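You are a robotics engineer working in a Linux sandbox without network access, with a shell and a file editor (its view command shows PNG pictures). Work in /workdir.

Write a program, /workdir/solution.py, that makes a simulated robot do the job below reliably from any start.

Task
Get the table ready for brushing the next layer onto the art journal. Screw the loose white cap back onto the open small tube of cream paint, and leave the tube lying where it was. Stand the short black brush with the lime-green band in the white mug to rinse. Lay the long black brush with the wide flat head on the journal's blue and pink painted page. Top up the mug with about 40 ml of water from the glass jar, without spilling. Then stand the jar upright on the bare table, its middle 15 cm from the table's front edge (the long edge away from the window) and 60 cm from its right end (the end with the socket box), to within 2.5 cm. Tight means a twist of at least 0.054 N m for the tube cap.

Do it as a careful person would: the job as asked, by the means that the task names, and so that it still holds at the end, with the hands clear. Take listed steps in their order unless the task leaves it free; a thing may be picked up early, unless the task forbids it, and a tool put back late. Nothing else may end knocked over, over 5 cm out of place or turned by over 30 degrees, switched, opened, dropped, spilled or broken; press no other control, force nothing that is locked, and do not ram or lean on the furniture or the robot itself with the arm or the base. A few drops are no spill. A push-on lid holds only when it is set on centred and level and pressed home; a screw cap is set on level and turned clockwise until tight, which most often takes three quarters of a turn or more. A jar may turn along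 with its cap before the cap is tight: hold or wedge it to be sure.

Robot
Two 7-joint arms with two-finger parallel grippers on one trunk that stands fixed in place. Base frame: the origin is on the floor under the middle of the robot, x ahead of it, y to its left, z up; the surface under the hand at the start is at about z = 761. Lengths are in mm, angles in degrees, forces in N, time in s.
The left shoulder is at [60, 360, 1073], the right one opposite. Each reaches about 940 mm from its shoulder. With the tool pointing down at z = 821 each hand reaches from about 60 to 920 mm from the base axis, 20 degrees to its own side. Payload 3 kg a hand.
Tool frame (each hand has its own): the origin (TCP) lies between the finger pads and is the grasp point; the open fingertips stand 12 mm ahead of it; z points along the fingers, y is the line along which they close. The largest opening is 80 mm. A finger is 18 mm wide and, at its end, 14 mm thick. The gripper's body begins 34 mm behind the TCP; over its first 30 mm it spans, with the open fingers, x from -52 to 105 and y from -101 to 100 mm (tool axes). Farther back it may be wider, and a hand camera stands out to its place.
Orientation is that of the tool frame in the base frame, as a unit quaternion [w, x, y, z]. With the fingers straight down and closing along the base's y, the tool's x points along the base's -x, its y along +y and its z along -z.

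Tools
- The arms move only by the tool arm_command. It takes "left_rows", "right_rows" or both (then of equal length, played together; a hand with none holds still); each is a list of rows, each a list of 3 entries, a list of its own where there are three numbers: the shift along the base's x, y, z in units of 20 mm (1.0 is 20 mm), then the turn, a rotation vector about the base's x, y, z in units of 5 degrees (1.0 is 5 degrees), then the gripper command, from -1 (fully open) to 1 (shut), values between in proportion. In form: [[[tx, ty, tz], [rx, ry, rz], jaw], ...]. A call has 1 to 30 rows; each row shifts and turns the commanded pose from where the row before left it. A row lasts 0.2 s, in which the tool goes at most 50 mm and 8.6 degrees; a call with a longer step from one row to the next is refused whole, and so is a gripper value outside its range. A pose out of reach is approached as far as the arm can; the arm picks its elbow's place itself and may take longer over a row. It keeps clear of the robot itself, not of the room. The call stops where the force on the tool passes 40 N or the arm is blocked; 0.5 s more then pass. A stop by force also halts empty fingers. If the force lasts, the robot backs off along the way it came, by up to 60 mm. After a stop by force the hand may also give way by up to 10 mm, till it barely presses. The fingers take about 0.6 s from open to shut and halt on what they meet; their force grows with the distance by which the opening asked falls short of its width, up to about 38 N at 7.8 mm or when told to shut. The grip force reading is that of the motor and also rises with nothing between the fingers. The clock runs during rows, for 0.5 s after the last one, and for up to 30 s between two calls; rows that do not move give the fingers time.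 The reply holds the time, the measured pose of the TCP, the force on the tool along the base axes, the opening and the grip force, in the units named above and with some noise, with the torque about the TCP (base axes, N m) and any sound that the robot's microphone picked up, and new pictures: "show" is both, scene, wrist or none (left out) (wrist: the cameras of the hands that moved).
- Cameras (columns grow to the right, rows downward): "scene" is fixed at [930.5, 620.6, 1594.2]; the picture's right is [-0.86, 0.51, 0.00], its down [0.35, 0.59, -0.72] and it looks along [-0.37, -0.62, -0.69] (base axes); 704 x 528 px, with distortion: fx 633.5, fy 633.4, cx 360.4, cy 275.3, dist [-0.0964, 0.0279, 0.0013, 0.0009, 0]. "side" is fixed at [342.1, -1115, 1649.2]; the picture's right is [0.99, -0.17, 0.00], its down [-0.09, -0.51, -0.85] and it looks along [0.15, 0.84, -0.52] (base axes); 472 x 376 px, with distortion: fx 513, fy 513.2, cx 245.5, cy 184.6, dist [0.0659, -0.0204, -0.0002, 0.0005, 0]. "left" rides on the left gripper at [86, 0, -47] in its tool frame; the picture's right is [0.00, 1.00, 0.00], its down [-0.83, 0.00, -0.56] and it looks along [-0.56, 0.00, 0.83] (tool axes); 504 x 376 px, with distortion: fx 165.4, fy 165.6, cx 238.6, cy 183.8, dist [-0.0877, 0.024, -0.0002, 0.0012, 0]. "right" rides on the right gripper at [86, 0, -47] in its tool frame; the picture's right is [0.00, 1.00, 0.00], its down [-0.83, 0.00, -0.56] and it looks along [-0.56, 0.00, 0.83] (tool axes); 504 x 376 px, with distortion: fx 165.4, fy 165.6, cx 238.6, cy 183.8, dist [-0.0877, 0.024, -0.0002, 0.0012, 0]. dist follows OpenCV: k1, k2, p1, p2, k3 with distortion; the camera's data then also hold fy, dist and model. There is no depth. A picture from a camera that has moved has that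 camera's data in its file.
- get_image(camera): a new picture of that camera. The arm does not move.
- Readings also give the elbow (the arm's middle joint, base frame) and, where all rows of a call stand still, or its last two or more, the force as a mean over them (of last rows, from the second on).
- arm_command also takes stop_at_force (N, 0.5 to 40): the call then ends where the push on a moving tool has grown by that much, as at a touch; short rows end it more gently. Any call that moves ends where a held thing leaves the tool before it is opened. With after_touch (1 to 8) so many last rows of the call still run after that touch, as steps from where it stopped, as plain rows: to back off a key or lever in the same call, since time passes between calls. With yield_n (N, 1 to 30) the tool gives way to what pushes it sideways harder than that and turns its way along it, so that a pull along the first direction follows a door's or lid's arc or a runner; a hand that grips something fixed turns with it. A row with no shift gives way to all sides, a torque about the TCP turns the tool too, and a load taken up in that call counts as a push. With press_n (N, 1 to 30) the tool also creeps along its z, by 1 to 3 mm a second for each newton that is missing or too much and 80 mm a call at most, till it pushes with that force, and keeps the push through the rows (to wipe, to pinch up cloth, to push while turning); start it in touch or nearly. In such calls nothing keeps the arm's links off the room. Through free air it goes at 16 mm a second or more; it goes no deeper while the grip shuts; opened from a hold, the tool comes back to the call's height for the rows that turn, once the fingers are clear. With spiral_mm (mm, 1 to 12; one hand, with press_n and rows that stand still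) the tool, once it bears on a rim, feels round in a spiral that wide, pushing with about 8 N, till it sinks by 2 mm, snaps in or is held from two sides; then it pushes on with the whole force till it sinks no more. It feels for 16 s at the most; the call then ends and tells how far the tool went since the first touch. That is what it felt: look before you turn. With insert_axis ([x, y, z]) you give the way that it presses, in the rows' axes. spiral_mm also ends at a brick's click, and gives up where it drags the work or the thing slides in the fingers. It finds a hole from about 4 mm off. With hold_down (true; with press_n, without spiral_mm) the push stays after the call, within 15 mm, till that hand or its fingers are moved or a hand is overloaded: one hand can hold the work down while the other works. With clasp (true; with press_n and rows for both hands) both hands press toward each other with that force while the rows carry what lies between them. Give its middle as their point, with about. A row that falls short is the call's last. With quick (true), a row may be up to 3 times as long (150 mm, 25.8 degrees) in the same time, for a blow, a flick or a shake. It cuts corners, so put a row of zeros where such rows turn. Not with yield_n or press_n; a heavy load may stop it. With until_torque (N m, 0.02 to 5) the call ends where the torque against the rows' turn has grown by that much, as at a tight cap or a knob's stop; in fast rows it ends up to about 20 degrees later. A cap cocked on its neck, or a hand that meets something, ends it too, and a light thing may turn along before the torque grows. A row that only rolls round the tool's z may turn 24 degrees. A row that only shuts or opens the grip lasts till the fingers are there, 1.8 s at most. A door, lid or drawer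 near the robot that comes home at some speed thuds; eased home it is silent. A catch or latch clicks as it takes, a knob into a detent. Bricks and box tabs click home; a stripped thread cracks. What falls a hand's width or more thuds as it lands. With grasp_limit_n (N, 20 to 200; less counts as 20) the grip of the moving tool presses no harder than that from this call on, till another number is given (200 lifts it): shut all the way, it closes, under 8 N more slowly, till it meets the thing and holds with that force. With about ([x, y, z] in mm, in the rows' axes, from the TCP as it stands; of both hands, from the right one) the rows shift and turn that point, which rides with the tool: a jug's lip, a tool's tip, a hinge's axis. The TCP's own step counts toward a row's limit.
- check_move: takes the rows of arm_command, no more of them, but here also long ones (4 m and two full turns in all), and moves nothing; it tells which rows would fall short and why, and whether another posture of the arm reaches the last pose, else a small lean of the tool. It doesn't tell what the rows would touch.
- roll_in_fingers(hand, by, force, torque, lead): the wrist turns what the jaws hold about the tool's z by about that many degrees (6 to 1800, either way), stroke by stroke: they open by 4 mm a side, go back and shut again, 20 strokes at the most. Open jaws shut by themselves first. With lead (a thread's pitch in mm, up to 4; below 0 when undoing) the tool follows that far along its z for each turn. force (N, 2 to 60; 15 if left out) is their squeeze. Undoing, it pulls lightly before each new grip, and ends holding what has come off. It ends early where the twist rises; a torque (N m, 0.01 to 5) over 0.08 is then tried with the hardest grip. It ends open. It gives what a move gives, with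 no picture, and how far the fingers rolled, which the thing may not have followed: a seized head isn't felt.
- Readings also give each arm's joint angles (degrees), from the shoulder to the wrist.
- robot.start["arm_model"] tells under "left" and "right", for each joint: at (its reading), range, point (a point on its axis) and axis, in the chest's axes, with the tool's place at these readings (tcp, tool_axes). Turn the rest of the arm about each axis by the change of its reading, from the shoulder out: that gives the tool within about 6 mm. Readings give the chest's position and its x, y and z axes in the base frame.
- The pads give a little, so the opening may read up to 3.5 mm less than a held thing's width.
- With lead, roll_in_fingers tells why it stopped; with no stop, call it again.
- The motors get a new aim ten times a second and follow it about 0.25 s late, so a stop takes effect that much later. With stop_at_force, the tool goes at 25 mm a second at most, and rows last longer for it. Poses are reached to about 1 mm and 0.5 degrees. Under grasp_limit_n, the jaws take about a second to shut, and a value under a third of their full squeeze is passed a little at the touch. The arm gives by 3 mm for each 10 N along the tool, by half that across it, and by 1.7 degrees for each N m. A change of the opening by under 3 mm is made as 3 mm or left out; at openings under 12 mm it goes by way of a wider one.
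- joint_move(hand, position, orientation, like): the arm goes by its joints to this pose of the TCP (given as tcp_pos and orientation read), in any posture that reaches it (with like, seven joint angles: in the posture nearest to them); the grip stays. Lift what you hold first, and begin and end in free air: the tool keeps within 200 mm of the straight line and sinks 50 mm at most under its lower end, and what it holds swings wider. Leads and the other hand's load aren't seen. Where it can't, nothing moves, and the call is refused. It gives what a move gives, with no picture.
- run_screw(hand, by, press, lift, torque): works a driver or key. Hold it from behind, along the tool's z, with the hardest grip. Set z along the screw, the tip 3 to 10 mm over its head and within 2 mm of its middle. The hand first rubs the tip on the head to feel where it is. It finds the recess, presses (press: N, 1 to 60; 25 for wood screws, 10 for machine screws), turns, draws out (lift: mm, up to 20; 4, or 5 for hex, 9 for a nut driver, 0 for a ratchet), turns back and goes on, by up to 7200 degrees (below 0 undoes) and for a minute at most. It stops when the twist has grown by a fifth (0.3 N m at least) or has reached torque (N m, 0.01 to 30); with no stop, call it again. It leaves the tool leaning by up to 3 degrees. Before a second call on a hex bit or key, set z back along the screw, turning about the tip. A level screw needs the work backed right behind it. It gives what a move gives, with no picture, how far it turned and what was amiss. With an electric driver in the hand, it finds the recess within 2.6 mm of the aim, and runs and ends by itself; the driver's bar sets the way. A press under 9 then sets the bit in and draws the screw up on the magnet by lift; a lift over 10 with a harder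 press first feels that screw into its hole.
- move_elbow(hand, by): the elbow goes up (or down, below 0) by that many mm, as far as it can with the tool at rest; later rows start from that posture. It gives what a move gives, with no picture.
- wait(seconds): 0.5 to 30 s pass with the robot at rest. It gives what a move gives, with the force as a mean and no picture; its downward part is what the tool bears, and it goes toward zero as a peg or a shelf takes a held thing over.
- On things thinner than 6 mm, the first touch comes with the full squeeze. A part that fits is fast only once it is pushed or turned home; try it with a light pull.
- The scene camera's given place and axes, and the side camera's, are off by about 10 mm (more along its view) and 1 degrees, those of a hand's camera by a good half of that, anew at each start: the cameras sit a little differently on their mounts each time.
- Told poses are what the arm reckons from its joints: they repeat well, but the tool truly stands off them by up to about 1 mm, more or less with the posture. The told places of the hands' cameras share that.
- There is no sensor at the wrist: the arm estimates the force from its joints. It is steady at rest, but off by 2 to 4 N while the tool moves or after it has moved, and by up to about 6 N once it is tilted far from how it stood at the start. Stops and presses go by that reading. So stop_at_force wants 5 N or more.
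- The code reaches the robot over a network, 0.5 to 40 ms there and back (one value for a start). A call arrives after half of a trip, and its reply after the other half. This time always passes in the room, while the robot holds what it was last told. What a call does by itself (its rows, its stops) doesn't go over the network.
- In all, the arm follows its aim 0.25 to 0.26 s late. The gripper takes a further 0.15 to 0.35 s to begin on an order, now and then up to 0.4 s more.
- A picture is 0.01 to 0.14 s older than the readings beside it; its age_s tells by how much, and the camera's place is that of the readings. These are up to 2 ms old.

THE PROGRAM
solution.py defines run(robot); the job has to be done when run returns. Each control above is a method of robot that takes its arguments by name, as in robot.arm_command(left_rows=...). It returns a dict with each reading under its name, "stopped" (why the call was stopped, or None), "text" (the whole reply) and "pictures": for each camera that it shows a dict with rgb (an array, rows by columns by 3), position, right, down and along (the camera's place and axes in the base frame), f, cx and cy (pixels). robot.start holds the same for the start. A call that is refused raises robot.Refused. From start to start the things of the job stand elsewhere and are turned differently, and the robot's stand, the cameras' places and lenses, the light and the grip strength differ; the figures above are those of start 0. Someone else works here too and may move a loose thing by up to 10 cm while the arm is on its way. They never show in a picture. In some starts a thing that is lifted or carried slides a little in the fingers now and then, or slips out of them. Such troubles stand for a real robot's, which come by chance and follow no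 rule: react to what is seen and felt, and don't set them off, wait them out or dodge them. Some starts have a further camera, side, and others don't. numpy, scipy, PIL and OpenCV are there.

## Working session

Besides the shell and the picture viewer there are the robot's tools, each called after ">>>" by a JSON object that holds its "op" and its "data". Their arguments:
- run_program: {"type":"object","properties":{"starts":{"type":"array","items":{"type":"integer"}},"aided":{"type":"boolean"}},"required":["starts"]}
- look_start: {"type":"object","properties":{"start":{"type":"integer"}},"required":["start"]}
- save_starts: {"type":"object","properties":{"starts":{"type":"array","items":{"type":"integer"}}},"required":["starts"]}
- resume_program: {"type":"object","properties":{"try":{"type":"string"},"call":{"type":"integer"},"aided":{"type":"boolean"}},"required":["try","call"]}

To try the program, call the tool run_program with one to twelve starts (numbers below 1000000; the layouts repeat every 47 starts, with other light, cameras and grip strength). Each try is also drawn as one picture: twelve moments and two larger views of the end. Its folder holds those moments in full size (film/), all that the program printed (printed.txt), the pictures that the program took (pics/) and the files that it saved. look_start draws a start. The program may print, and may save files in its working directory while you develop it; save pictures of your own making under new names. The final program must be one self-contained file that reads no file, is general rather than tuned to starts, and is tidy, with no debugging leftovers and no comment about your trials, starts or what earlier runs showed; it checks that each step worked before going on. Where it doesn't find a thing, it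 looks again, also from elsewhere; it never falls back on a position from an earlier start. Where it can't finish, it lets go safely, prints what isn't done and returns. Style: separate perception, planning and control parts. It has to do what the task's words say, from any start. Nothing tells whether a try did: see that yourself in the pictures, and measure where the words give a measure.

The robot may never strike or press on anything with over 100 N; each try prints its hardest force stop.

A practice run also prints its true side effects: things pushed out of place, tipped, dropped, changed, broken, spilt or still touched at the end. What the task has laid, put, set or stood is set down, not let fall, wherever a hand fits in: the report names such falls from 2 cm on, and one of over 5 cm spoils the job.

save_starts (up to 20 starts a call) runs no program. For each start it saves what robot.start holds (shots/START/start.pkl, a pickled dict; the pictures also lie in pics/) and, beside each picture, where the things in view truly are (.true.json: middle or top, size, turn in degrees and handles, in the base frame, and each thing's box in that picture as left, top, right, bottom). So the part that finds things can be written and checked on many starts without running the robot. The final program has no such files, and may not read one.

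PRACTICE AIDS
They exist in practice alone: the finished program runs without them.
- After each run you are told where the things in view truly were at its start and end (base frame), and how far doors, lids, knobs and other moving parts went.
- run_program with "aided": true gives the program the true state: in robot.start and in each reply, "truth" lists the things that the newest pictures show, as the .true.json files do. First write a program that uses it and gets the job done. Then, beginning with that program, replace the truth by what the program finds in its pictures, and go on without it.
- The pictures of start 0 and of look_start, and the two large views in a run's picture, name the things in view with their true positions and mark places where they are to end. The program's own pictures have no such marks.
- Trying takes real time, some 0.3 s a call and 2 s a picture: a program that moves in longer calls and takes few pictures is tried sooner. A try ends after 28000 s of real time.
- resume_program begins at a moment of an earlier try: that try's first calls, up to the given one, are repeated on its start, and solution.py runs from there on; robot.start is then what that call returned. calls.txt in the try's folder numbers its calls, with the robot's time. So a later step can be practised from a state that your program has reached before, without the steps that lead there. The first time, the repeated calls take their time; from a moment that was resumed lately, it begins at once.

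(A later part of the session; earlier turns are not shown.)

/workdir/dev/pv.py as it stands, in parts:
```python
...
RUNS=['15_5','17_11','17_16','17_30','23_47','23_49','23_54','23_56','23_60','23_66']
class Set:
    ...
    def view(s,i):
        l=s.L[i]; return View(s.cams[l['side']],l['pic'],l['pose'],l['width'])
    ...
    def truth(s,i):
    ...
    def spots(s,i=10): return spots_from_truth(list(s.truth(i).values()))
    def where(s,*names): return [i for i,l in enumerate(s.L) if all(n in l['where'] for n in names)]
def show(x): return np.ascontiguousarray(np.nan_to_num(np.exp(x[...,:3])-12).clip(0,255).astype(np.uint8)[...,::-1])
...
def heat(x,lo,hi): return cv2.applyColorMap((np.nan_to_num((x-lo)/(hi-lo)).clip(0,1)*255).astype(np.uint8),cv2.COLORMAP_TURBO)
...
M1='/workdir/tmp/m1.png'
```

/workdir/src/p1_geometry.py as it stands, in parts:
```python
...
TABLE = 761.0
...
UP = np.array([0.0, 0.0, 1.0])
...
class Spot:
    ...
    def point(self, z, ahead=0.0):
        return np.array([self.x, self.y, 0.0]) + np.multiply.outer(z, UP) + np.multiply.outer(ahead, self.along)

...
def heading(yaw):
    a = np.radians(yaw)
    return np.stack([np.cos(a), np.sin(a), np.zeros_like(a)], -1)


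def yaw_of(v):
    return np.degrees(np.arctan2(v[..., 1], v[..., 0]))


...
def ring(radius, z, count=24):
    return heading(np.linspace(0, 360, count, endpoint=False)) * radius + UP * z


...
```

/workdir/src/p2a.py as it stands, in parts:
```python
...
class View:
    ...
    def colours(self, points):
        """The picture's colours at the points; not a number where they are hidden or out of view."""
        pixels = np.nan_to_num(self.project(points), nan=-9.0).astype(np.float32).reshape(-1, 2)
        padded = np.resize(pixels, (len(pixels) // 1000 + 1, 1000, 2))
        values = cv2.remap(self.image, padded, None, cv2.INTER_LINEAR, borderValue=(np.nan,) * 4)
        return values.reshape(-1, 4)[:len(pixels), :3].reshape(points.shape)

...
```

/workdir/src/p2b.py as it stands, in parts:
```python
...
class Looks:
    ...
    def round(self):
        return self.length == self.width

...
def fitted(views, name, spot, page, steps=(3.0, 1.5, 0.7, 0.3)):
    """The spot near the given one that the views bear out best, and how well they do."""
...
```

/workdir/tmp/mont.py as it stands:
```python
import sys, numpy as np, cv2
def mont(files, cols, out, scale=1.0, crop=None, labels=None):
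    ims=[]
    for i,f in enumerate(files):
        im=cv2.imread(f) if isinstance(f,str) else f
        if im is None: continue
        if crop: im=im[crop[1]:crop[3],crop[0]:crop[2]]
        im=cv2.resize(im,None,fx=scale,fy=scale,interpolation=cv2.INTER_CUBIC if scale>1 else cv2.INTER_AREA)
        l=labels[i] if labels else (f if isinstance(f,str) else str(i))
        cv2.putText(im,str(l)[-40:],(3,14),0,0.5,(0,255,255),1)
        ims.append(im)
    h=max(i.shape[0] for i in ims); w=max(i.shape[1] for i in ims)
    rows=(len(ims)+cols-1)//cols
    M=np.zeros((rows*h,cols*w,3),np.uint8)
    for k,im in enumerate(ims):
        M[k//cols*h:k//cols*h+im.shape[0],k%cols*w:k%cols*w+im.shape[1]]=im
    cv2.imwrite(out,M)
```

View /workdir/tmp/m1.png

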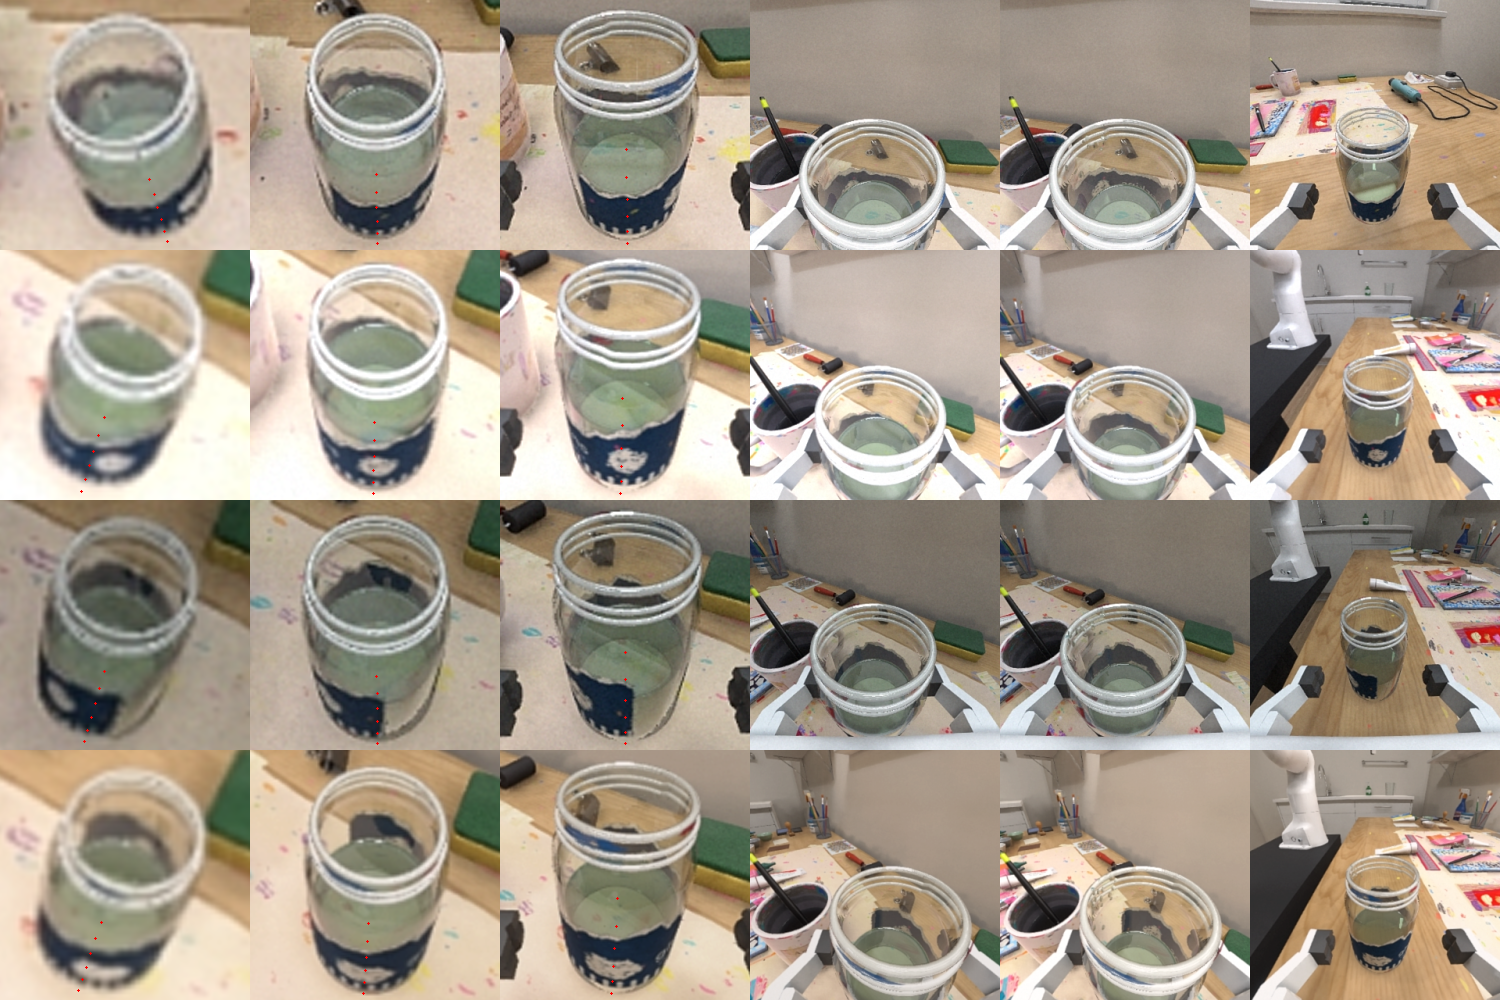

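```bash
cd /workdir; cat > tmp/t10.py <<'EOF'
import sys; sys.path.insert(0,'/workdir/dev')
from pv import *
warnings.simplefilter('ignore')
acc=[]; R,Z=np.meshgrid(np.arange(22,40,.25),np.arange(136,100,-.25)); strips=[]
for r in RUNS:
    S=Set(r); ii=S.where('pour_and_set_jar')
    if len(ii)<9: continue
    V=[S.view(i) for i in ii[:3]]; T=S.spots(ii[0])['jar']; J,s=fitted(V,'jar',T,None); print(r,round(J.x-T.x,1),round(J.y-T.y,1),round(s,2),[(round(f.x-T.x,1),round(f.y-T.y,1),round(q,2)) for v in V for f,q in [fitted([v],'jar',T,None)]])
    for v in V[1:]:
        P=J.point(TABLE)+R[...,None,None]*ring(1,0,36)+Z[...,None,None]*UP; c=v.colours(P)@GLASS; acc.append(np.nanmean(c,-1)-np.nanmean(c))
    row=[]
    for i in (ii[1],ii[2],ii[4],ii[8]):
        v=S.view(i); t=S.truth(i)['water jar']['centre']; base=np.array(t,float)-UP*64
        if i<ii[3]: base=J.point(TABLE)
        a,z=np.meshgrid(np.arange(-70,70,2.),np.arange(120,20,-.5)); P=base+heading(yaw_of(base-v.centre)-a)*33+z[...,None]*UP; im=show(v.colours(P)); im[::20,:5]=(0,0,255); row.append(im)
    strips.append(np.hstack(row))
m=np.mean(acc,0); im=cv2.resize(heat(m,m.min(),m.max()),None,fx=200/144,fy=200/144)
for k in np.argwhere((m==ndimage.maximum_filter(m,13))&(m>0)): print(R[tuple(k)],Z[tuple(k)],m[tuple(k)].round(2))
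mont(strips+[im],5,M1,1.05,None,['']*20)
EOF
python tmp/t10.py
```

```text
15_5 0.0 -1.8 0.41 [(1.2, -1.1, 0.51), (0.7, -2.5, 0.52), (0.3, -1.1, 0.38)]
17_11 -0.3 -0.4 0.49 [(0.0, -0.3, 0.27), (-0.4, -0.3, 0.48), (-0.3, -0.4, 0.55)]
17_30 3.4 -1.1 0.39 [(2.3, 0.7, 0.38), (2.3, -0.4, 0.47), (4.5, -0.8, 0.41)]
23_47 0.3 0.0 0.52 [(1.2, 0.7, 0.57), (1.1, 0.0, 0.55), (-0.3, -0.3, 0.55)]
23_54 1.5 -1.8 0.52 [(1.1, -0.3, 0.58), (1.5, -1.5, 0.6), (1.2, -2.2, 0.5)]
23_56 -0.4 -0.7 0.49 [(-0.7, 1.2, 0.53), (0.0, 0.0, 0.49), (-0.7, -1.1, 0.54)]
23_60 -1.1 -0.7 0.41 [(-1.9, -2.3, 0.55), (-0.4, 0.0, 0.46), (-1.5, -0.3, 0.39)]
23_66 -0.4 -2.6 0.43 [(-0.8, -1.5, 0.58), (0.0, -1.9, 0.52), (-1.0, -2.6, 0.38)]
29.25 127.25 1.0
31.25 119.75 0.81
31.25 114.5 0.76
27.75 108.75 0.23
```

View /workdir/tmp/m1.png

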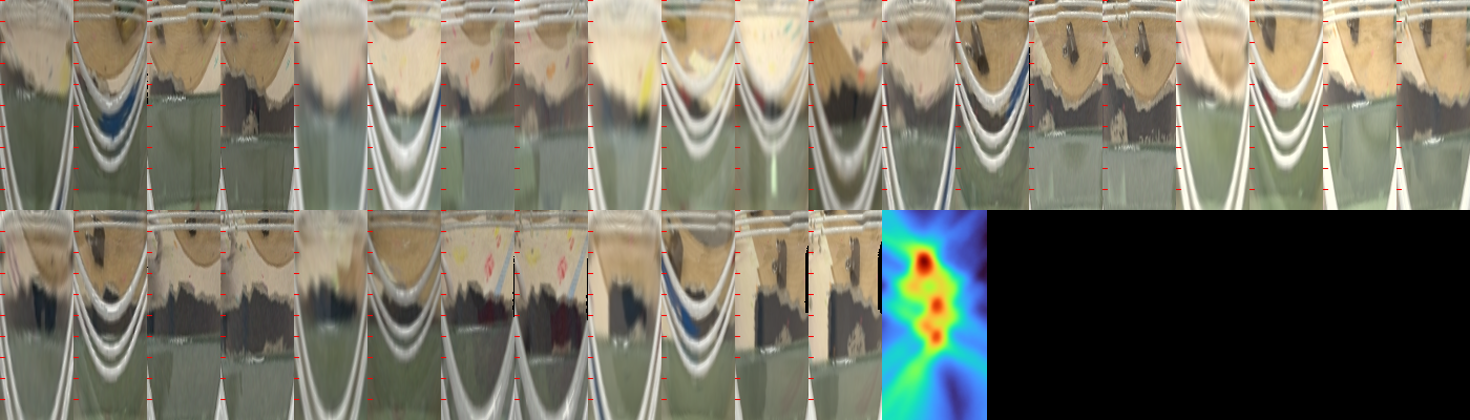

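```bash
cd /workdir && ls -la src dev tmp | head -100 && cat build.sh && wc src/*
```

```text
dev:
total 36
drwxr-xr-x  2 agent agent 4096 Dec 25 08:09 .
drwxr-xr-x 10 agent agent 4096 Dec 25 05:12 ..
-rw-r--r--  1 agent agent 3058 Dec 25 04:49 base.py
-rw-r--r--  1 agent agent 3931 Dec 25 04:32 cam.py
-rw-r--r--  1 agent agent 2636 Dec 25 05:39 hooks.py
-rw-r--r--  1 agent agent 1791 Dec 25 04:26 kin.py
-rw-r--r--  1 agent agent 3004 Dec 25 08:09 pv.py
-rw-r--r--  1 agent agent 1304 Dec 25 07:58 stub.py
-rw-r--r--  1 agent agent 1391 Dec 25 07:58 truthscene.py

src:
total 116
drwxr-xr-x  2 agent agent  4096 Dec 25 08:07 .
drwxr-xr-x 10 agent agent  4096 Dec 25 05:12 ..
-rw-r--r--  1 agent agent  6323 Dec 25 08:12 p1_geometry.py
-rw-r--r--  1 agent agent  8487 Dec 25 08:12 p2a.py
-rw-r--r--  1 agent agent 11902 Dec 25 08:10 p2b.py
-rw-r--r--  1 agent agent  4568 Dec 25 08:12 p2c.py
-rw-r--r--  1 agent agent 38166 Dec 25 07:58 p3_planning.py
-rw-r--r--  1 agent agent 24916 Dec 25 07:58 p4_control.py

tmp:
total 6316
drwxr-xr-x  3 agent agent    4096 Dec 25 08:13 .
drwxr-xr-x 10 agent agent    4096 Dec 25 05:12 ..
-rw-r--r--  1 agent agent    1253 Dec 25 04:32 c1.py
-rw-r--r--  1 agent agent    1279 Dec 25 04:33 c2.py
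-rw-r--r--  1 agent agent    1529 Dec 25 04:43 c3.py
-rw-r--r--  1 agent agent     426 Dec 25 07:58 cal_15_5.pkl
-rw-r--r--  1 agent agent     426 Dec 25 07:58 cal_17_11.pkl
-rw-r--r--  1 agent agent     426 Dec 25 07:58 cal_17_16.pkl
-rw-r--r--  1 agent agent     426 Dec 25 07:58 cal_17_30.pkl
-rw-r--r--  1 agent agent     426 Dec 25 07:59 cal_23_47.pkl
-rw-r--r--  1 agent agent     426 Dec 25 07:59 cal_23_49.pkl
-rw-r--r--  1 agent agent     426 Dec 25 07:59 cal_23_54.pkl
-rw-r--r--  1 agent agent     426 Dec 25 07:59 cal_23_56.pkl
-rw-r--r--  1 agent agent     426 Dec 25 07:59 cal_23_60.pkl
-rw-r--r--  1 agent agent     426 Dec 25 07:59 cal_23_66.pkl
-rw-r--r--  1 agent agent     656 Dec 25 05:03 dbg1.py
-rw-r--r--  1 agent agent     986 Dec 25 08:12 e.py
-rw-r--r--  1 agent agent     718 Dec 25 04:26 e1.py
-rw-r--r--  1 agent agent     505 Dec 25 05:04 ed.py
-rw-r--r--  1 agent agent    2107 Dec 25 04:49 exp_pour.py
-rw-r--r--  1 agent agent     204 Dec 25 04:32 fix0r.pkl
-rw-r--r--  1 agent agent     800 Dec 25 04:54 ikcmp.py
-rw-r--r--  1 agent agent    2099 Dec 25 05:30 lg.py
-rw-r--r--  1 agent agent  939577 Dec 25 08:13 m1.png
-rw-r--r--  1 agent agent 2097418 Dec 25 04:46 m2.png
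-rw-r--r--  1 agent agent 3200428 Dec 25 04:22 m3.png
-rw-r--r--  1 agent agent     820 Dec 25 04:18 mont.py
-rw-r--r--  1 agent agent     549 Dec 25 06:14 o1
-rw-r--r--  1 agent agent    1188 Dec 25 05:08 o1.txt
-rw-r--r--  1 agent agent     527 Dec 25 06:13 o2
-rw-r--r--  1 agent agent    1190 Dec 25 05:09 o2.txt
-rw-r--r--  1 agent agent    1090 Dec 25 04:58 ov.py
-rw-r--r--  1 agent agent   30713 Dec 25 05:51 p3_neck.py
-rw-r--r--  1 agent agent     635 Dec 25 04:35 patch.py
-rw-r--r--  1 agent agent    2110 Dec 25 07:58 plantest.py
-rw-r--r--  1 agent agent     771 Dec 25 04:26 reach.py
drwxr-xr-x  2 agent agent    4096 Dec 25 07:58 src_bak1
-rw-r--r--  1 agent agent     471 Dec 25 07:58 t1.py
-rw-r--r--  1 agent agent    1305 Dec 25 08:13 t10.py
-rw-r--r--  1 agent agent     490 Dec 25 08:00 t2.py
-rw-r--r--  1 agent agent    1195 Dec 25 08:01 t3.py
-rw-r--r--  1 agent agent     683 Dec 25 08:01 t4.py
-rw-r--r--  1 agent agent     808 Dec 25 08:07 t5.py
-rw-r--r--  1 agent agent     514 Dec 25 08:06 t6.py
-rw-r--r--  1 agent agent     257 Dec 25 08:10 t7.py
-rw-r--r--  1 agent agent     556 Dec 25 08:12 t8.py
-rw-r--r--  1 agent agent    2217 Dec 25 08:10 t9.py
-rw-r--r--  1 agent agent    1156 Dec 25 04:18 tab.py
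-rw-r--r--  1 agent agent     219 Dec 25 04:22 v.py
-rw-r--r--  1 agent agent     219 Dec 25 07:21 x1.py
#!/bin/bash
cd /workdir
case $1 in
 stub) cat src/p1_geometry.py dev/stub.py src/p3_planning.py src/p4_control.py dev/truthscene.py dev/hooks.py $2 > solution.py;;
 dev) cat src/p1_geometry.py src/p2_perception.py src/p3_planning.py src/p4_control.py dev/hooks.py $2 > solution.py;;
 final) cat src/p1_geometry.py src/p2_perception.py src/p3_planning.py src/p4_control.py > solution.py;;
esac
python -m py_compile solution.py && wc -l solution.py
  186   773  6323 src/p1_geometry.py
  157  1004  8487 src/p2a.py
  237  1570 11902 src/p2b.py
   80   569  4568 src/p2c.py
  689  4619 38166 src/p3_planning.py
  528  2391 24916 src/p4_control.py
 1877 10926 94362 total
```

```bash
cd /workdir && cat src/p1_geometry.py && cat src/p2a.py
```

```text
"""Gets the table ready for the next layer of the art journal.

The file has four parts: shared geometry, perception (pictures to measurements), planning
(measurements to tool routes) and control (routes to robot calls, with a check after each step).
Lengths are in mm, angles in degrees, volumes in ml; poses are 4x4 matrices in the base frame.
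"""
import copy
import itertools
from dataclasses import dataclass, field, replace

import cv2
import numpy as np
from scipy import ndimage
from scipy.optimize import brentq, least_squares
from scipy.spatial import cKDTree
from scipy.spatial.transform import Rotation

# ======================================================================================
# The job, the things and shared geometry
# ======================================================================================

POUR_ML = 40.0
JAR_FROM_FRONT, JAR_FROM_RIGHT = 150.0, 600.0
CAP_TORQUE, CAP_LEAD = 0.1, 3.0
TABLE = 761.0

CAP_RADIUS, CAP_HEIGHT = 18.0, 19.0
TUBE_LENGTH, TUBE_RADIUS, TUBE_SLOPE = 132.0, 17.5, 7.5
MUG_RADIUS, MUG_BORE, MUG_HEIGHT, MUG_FLOOR, MUG_HANDLE = 43.0, 39.0, 97.0, 7.0, 76.0
JAR_RADIUS, JAR_NECK, JAR_HEIGHT = 35.5, 31.5, 128.0
JAR_BORE = ((4.0, 33.0), (94.0, 33.0), (111.0, 28.0), (128.0, 28.0))
PAGE_LENGTH, PAGE_WIDTH, PAGE_HEIGHT = 210.0, 148.0, 10.0
BRUSH_LENGTH = {"short brush": 174.0, "long brush": 230.0}
BRUSH_RADIUS = {"short brush": 3.5, "long brush": 5.0}

UP = np.array([0.0, 0.0, 1.0])
JAR_LIP = np.array([JAR_BORE[-1][1], 0.0, JAR_HEIGHT])
TOOL_DOWN = np.diag([-1.0, 1.0, -1.0])
CAMERA_ON_TOOL = np.array([86.0, 0.0, -47.0])


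@dataclass(frozen=True)
class Spot:
    """Where a thing is on the table. The yaw points to its neck, bristles or handle."""
    x: float
    y: float
    yaw: float = 0.0

    @property
    def along(self):
        return heading(self.yaw)

    def point(self, z, ahead=0.0):
        return np.array([self.x, self.y, 0.0]) + np.multiply.outer(z, UP) + np.multiply.outer(ahead, self.along)

    def distance(self, other):
        return float(np.hypot(self.x - other.x, self.y - other.y))

    def differs(self, other, reach=10.0, angle=15.0):
        return self.distance(other) > reach or abs(wrap(self.yaw - other.yaw)) > angle


@dataclass
class Scene:
    """All that is known of the table."""
    things: dict = field(default_factory=dict)
    clutter: np.ndarray = None
    capped: bool = False
    standing_brush: np.ndarray = None
    jar_goal: Spot = None


def unit(v):
    v = np.asarray(v, float)
    return v / np.maximum(np.linalg.norm(v, axis=-1, keepdims=True), 1e-9)


def wrap(degrees):
    return (degrees + 180.0) % 360.0 - 180.0


def heading(yaw):
    a = np.radians(yaw)
    return np.stack([np.cos(a), np.sin(a), np.zeros_like(a)], -1)


def yaw_of(v):
    return np.degrees(np.arctan2(v[..., 1], v[..., 0]))


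def rotation(vector):
    """Rotation matrices from rotation vectors in degrees."""
    vector = np.asarray(vector, float)
    return Rotation.from_rotvec(np.radians(vector).reshape(-1, 3)).as_matrix().reshape(vector.shape + (3,))


def rotation_vector(matrix):
    return np.degrees(Rotation.from_matrix(matrix.reshape(-1, 3, 3)).as_rotvec()).reshape(matrix.shape[:-1])


def turn(axis, degrees):
    return rotation(np.asarray(axis, float) * np.asarray(degrees, float)[..., None])


def tool_axes(yaw=0.0, pitch=0.0, roll=0.0):
    """Fingers down, then leant towards the yaw by the pitch. At roll 0 the camera trails."""
    return turn(UP, yaw) @ turn([0, -1, 0], pitch) @ TOOL_DOWN @ turn(UP, roll)


def pose(position, axes):
    position = np.asarray(position, float)
    result = np.zeros(np.broadcast_shapes(position.shape[:-1], axes.shape[:-2]) + (4, 4))
    result[..., :3, :3], result[..., :3, 3], result[..., 3, 3] = axes, position, 1.0
    return result


def shifted(poses, offset):
    return pose(poses[..., :3, 3] + offset, poses[..., :3, :3])


def carried(poses, points):
    """Points given in the frame of the poses, in the base frame."""
    return points @ np.swapaxes(poses[..., :3, :3], -1, -2) + poses[..., None, :3, 3]


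def difference(a, b):
    """The shift and the rotation vector that lead from pose a to pose b."""
    return b[..., :3, 3] - a[..., :3, 3], rotation_vector(b[..., :3, :3] @ np.swapaxes(a[..., :3, :3], -1, -2))


def between(a, b, share):
    shift, spin = difference(a, b)
    return pose(a[..., :3, 3] + shift * share, rotation(spin * share) @ a[..., :3, :3])


def frame_of(spot):
    return pose(spot.point(0.0), turn(UP, spot.yaw))


def displacement(name, planned, found):
    """The move that takes a thing from its planned to its found spot; the turn of a round thing does not matter."""
    if name in ("cap", "mug", "jar"):
        found = replace(found, yaw=planned.yaw)
    return frame_of(found) @ np.linalg.inv(frame_of(planned))


def on_page(page, points, margin=0.0):
    local = (points[..., :2] - [page.x, page.y]) @ turn(UP, page.yaw)[:2, :2]
    return (np.abs(local) < [PAGE_LENGTH / 2 + margin, PAGE_WIDTH / 2 + margin]).all(-1)


def combinations(*choices):
    """One array for each list of choices; together they run through every combination."""
    return [grid.ravel() for grid in np.meshgrid(*map(np.asarray, choices), indexing="ij")]


def ring(radius, z, count=24):
    return heading(np.linspace(0, 360, count, endpoint=False)) * radius + UP * z


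class Grid:
    """A square lattice over the table; rows run along x and columns along y."""

    def __init__(self, x0, x1, y0, y1, step):
        self.origin, self.step = np.array([x0, y0], float), step
        self.shape = (int((x1 - x0) / step) + 1, int((y1 - y0) / step) + 1)

    @classmethod
    def around(cls, spot, reach, step):
        return cls(spot.x - reach, spot.x + reach, spot.y - reach, spot.y + reach, step)

    def points(self, z):
        xy = np.moveaxis(np.indices(self.shape), 0, -1) * self.step + self.origin
        return np.dstack([xy, np.full(self.shape, float(z))])

    def place(self, row, column):
        return np.stack([row, column], -1) * self.step + self.origin

    def cells(self, points):
        index = np.rint((points[..., :2] - self.origin) / self.step).astype(np.int32)
        return index[..., 0].clip(0, self.shape[0] - 1), index[..., 1].clip(0, self.shape[1] - 1)


CLUTTER_GRID = Grid(160, 1120, -720, 720, 4.0)


# ======================================================================================
# Perception
# ======================================================================================

WOOD_TINT, MUG_TINT = np.log([[1.22, 1.0, 0.72], [1.07, 1.0, 0.98]])


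@dataclass
class Camera:
    """What is learnt about a hand's camera: its shift and turn on the mount, and its colour cast."""
    mount: np.ndarray = field(default_factory=lambda: np.zeros(6))
    cast: np.ndarray = field(default_factory=lambda: np.zeros(3, np.float32))


class View:
    """A picture from a hand's camera, as logarithms of brightness, with the geometry to read it at 3D points."""

    def __init__(self, camera, picture, tool, opening):
        self.camera, self.tool, self.opening = camera, tool, opening
        self.matrix = np.array([[picture["f"], 0, picture["cx"]], [0, picture["fy"], picture["cy"]], [0, 0, 1.0]])
        self.distortion = np.array(picture["dist"], float)
        axes = np.transpose([picture["right"], picture["down"], picture["along"]])
        self.told = pose(picture["position"], Rotation.from_matrix(axes).as_matrix())
        self.raw = np.log(picture["rgb"].astype(np.float32) + 12)
        self.adjust()

    def place(self, mount):
        self.pose = self.told @ pose(mount[:3], rotation(mount[3:]))
        self.centre = self.pose[:3, 3]

    def adjust(self):
        """Applies what is known of the camera, and blanks out the gripper."""
        self.place(self.camera.mount)
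        self.image = np.dstack([self.raw - self.camera.cast, np.zeros(self.raw.shape[:2], np.float32)]).astype(np.float32)
        self.image[:2] = self.image[-2:] = self.image[:, :2] = self.image[:, -2:] = np.nan
        for side in (-1, 1):
            pad, link = ([(x, side * (self.opening / 2 + y), z) for x in (-11, 11) for y, z in outline]
                         for outline in (((-1, 13), (15, 13), (-1, -12), (19, -12)), ((2, -10), (19, -10), (10, -36), (42, -36))))
            self.blank(carried(self.tool, np.array(pad)))
            self.blank(carried(self.tool, np.array(link)))
        self.image[int(self.project(carried(self.tool, np.array([[14.0, 0, -33]])))[0, 1]) - 8:] = np.nan

    def outline_mask(self, points, margin=0):
        mask = np.zeros(self.raw.shape[:2], np.uint8)
        pixels = self.project(points).reshape(-1, 2)
        pixels = pixels[np.isfinite(pixels[:, 0])]
        if len(pixels) > 2:
            hull = cv2.convexHull(np.rint(pixels).astype(np.int32))
            cv2.fillConvexPoly(mask, hull, 1)
            cv2.polylines(mask, [hull], True, 1, 2 * margin + 1)
        return mask > 0

    def blank(self, points, margin=4):
        self.image[self.outline_mask(points, margin)] = np.nan

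    def project(self, points):
        """Pixels of points in the base frame; not a number for points behind the camera or far aside."""
        local = (points - self.centre) @ self.pose[:3, :3]
        depth = np.where(local[..., 2] > 0.35 * np.hypot(local[..., 0], local[..., 1]), local[..., 2], np.nan)
        x, y = local[..., 0] / depth, local[..., 1] / depth
        k1, k2, p1, p2, k3 = self.distortion
        r2 = x * x + y * y
        radial = 1 + r2 * (k1 + r2 * (k2 + r2 * k3))
        bent = np.stack([x * radial + 2 * p1 * x * y + p2 * (r2 + 2 * x * x), y * radial + p1 * (r2 + 2 * y * y) + 2 * p2 * x * y], -1)
        return bent * self.matrix.diagonal()[:2] + self.matrix[:2, 2]

    def bearings(self, pixels):
        """Directions of the pixels in the camera's own frame."""
        flat = cv2.undistortPointsIter(np.asarray(pixels, float).reshape(-1, 1, 2), self.matrix, self.distortion, None, None, (3, 40, 1e-9))
        return np.hstack([flat[:, 0], np.ones((len(flat), 1))])

    def on_plane(self, bearings, z):
        rays = bearings @ self.pose[:3, :3].T
        return self.centre + rays * ((z - self.centre[2]) / rays[:, 2])[:, None]

    def colours(self, points):
        """The picture's colours at the points; not a number where they are hidden or out of view."""
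        pixels = np.nan_to_num(self.project(points), nan=-9.0).astype(np.float32).reshape(-1, 2)
        padded = np.resize(pixels, (len(pixels) // 1000 + 1, 1000, 2))
        values = cv2.remap(self.image, padded, None, cv2.INTER_LINEAR, borderValue=(np.nan,) * 4)
        return values.reshape(-1, 4)[:len(pixels), :3].reshape(points.shape)

    def sharpness(self, points):
        """Pixels for each mm of a level surface at the points, in the worse direction."""
        offset = self.centre - points
        return self.matrix[0, 0] * offset[..., 2] / (offset ** 2).sum(-1)


def blurred(image, sigma):
    """Gaussian blur that leaves out what is not a number."""
    known = np.isfinite(image)
    total, weight = (cv2.GaussianBlur(part.astype(np.float32), (0, 0), sigma) for part in (np.where(known, image, 0), known))
    return np.where(known, total / np.maximum(weight, 1e-6), np.nan)


def texture(view, points):
    colours = view.colours(points)
    colours[view.sharpness(points) < 0.17] = np.nan
    return blurred(colours, 0.7) - blurred(colours, 5)


def peak_offset(before, peak, after):
    return (before - after) / (2 * (before - 2 * peak + after) - 1e-9)


def matched_patches(first, second, reach, half=9):
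    """Cells of one top view, and where the same patches lie in another."""
    usable = cv2.erode((np.isfinite(first[..., 0]) & np.isfinite(second[..., 0])).astype(np.uint8), np.ones((2 * half + 5,) * 2),
                       borderValue=0)
    wide = half + reach
    first, second = np.nan_to_num(first), np.pad(np.nan_to_num(second), ((wide, wide), (wide, wide), (0, 0)))
    corners = cv2.goodFeaturesToTrack(first[..., 1].copy(), 90, 0.003, 12, mask=usable, blockSize=7) if usable.any() else None
    pairs = []
    for column, row in [] if corners is None else corners[:, 0].astype(int):
        fit = cv2.matchTemplate(second[row:row + 2 * wide + 1, column:column + 2 * wide + 1],
                                first[row - half:row + half + 1, column - half:column + half + 1], cv2.TM_CCOEFF_NORMED)
        i, j = np.unravel_index(fit.argmax(), fit.shape)
        if fit[i, j] > 0.75 and 0 < i < 2 * reach and 0 < j < 2 * reach:
            pairs.append((row, column, row + i - reach + peak_offset(*fit[i - 1:i + 2, j]), column + j - reach + peak_offset(*fit[i, j - 1:j + 2])))
    return np.array(pairs).reshape(-1, 4)


def calibrate(views):
    """Finds how the cameras sit on their mounts, such that all views show the same table."""
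    cameras = list({id(view.camera): view.camera for view in views}.values())
    slots = [6 * [id(camera) for camera in cameras].index(id(view.camera)) for view in views]
    grid = Grid(200, 1060, -700, 640, 1.6)
    state = np.concatenate([camera.mount for camera in cameras])
    doubt = np.array([6.0, 6, 6, 0.6, 0.6, 0.6] * len(cameras))

    def misfit(state):
        for view, slot in zip(views, slots):
            view.place(state[slot:slot + 6])
        gaps = [(a.on_plane(at_a, TABLE) - b.on_plane(at_b, TABLE))[:, :2].ravel() / grid.step for a, b, at_a, at_b in matches]
        return np.concatenate(gaps + [state / doubt])

    for reach, tolerance in ((17, 1.0), (5, 0.4)):
        tops, matches = [texture(view, grid.points(TABLE)) for view in views], []
        for (a, top_a), (b, top_b) in itertools.combinations(zip(views, tops), 2):
            pairs = matched_patches(top_a, top_b, reach)
            if len(pairs) > 4:
                matches.append([a, b] + [view.bearings(view.project(np.c_[grid.place(*cells.T), np.full(len(cells), TABLE)]))
                                         for view, cells in ((a, pairs[:, :2]), (b, pairs[:, 2:]))])
        state = least_squares(misfit, state, loss="cauchy", f_scale=tolerance).x
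        misfit(state)
    for view, slot in zip(views, slots):
        view.camera.mount = state[slot:slot + 6]
        view.adjust()


def balance_colours(views):
    """Sets each camera's colour cast so that the commonest colour near the robot, the wood, looks the same in all."""
    points = Grid(280, 460, -500, 500, 5.0).points(TABLE).reshape(-1, 3)
    for camera in {id(view.camera): view.camera for view in views}.values():
        colours = np.vstack([view.colours(points) for view in views if view.camera is camera])
        tints = colours[np.isfinite(colours[:, 0])] - colours[np.isfinite(colours[:, 0]), 1:2]
        camera.cast = (camera.cast + np.median(tints, 0) - WOOD_TINT).astype(np.float32)
```

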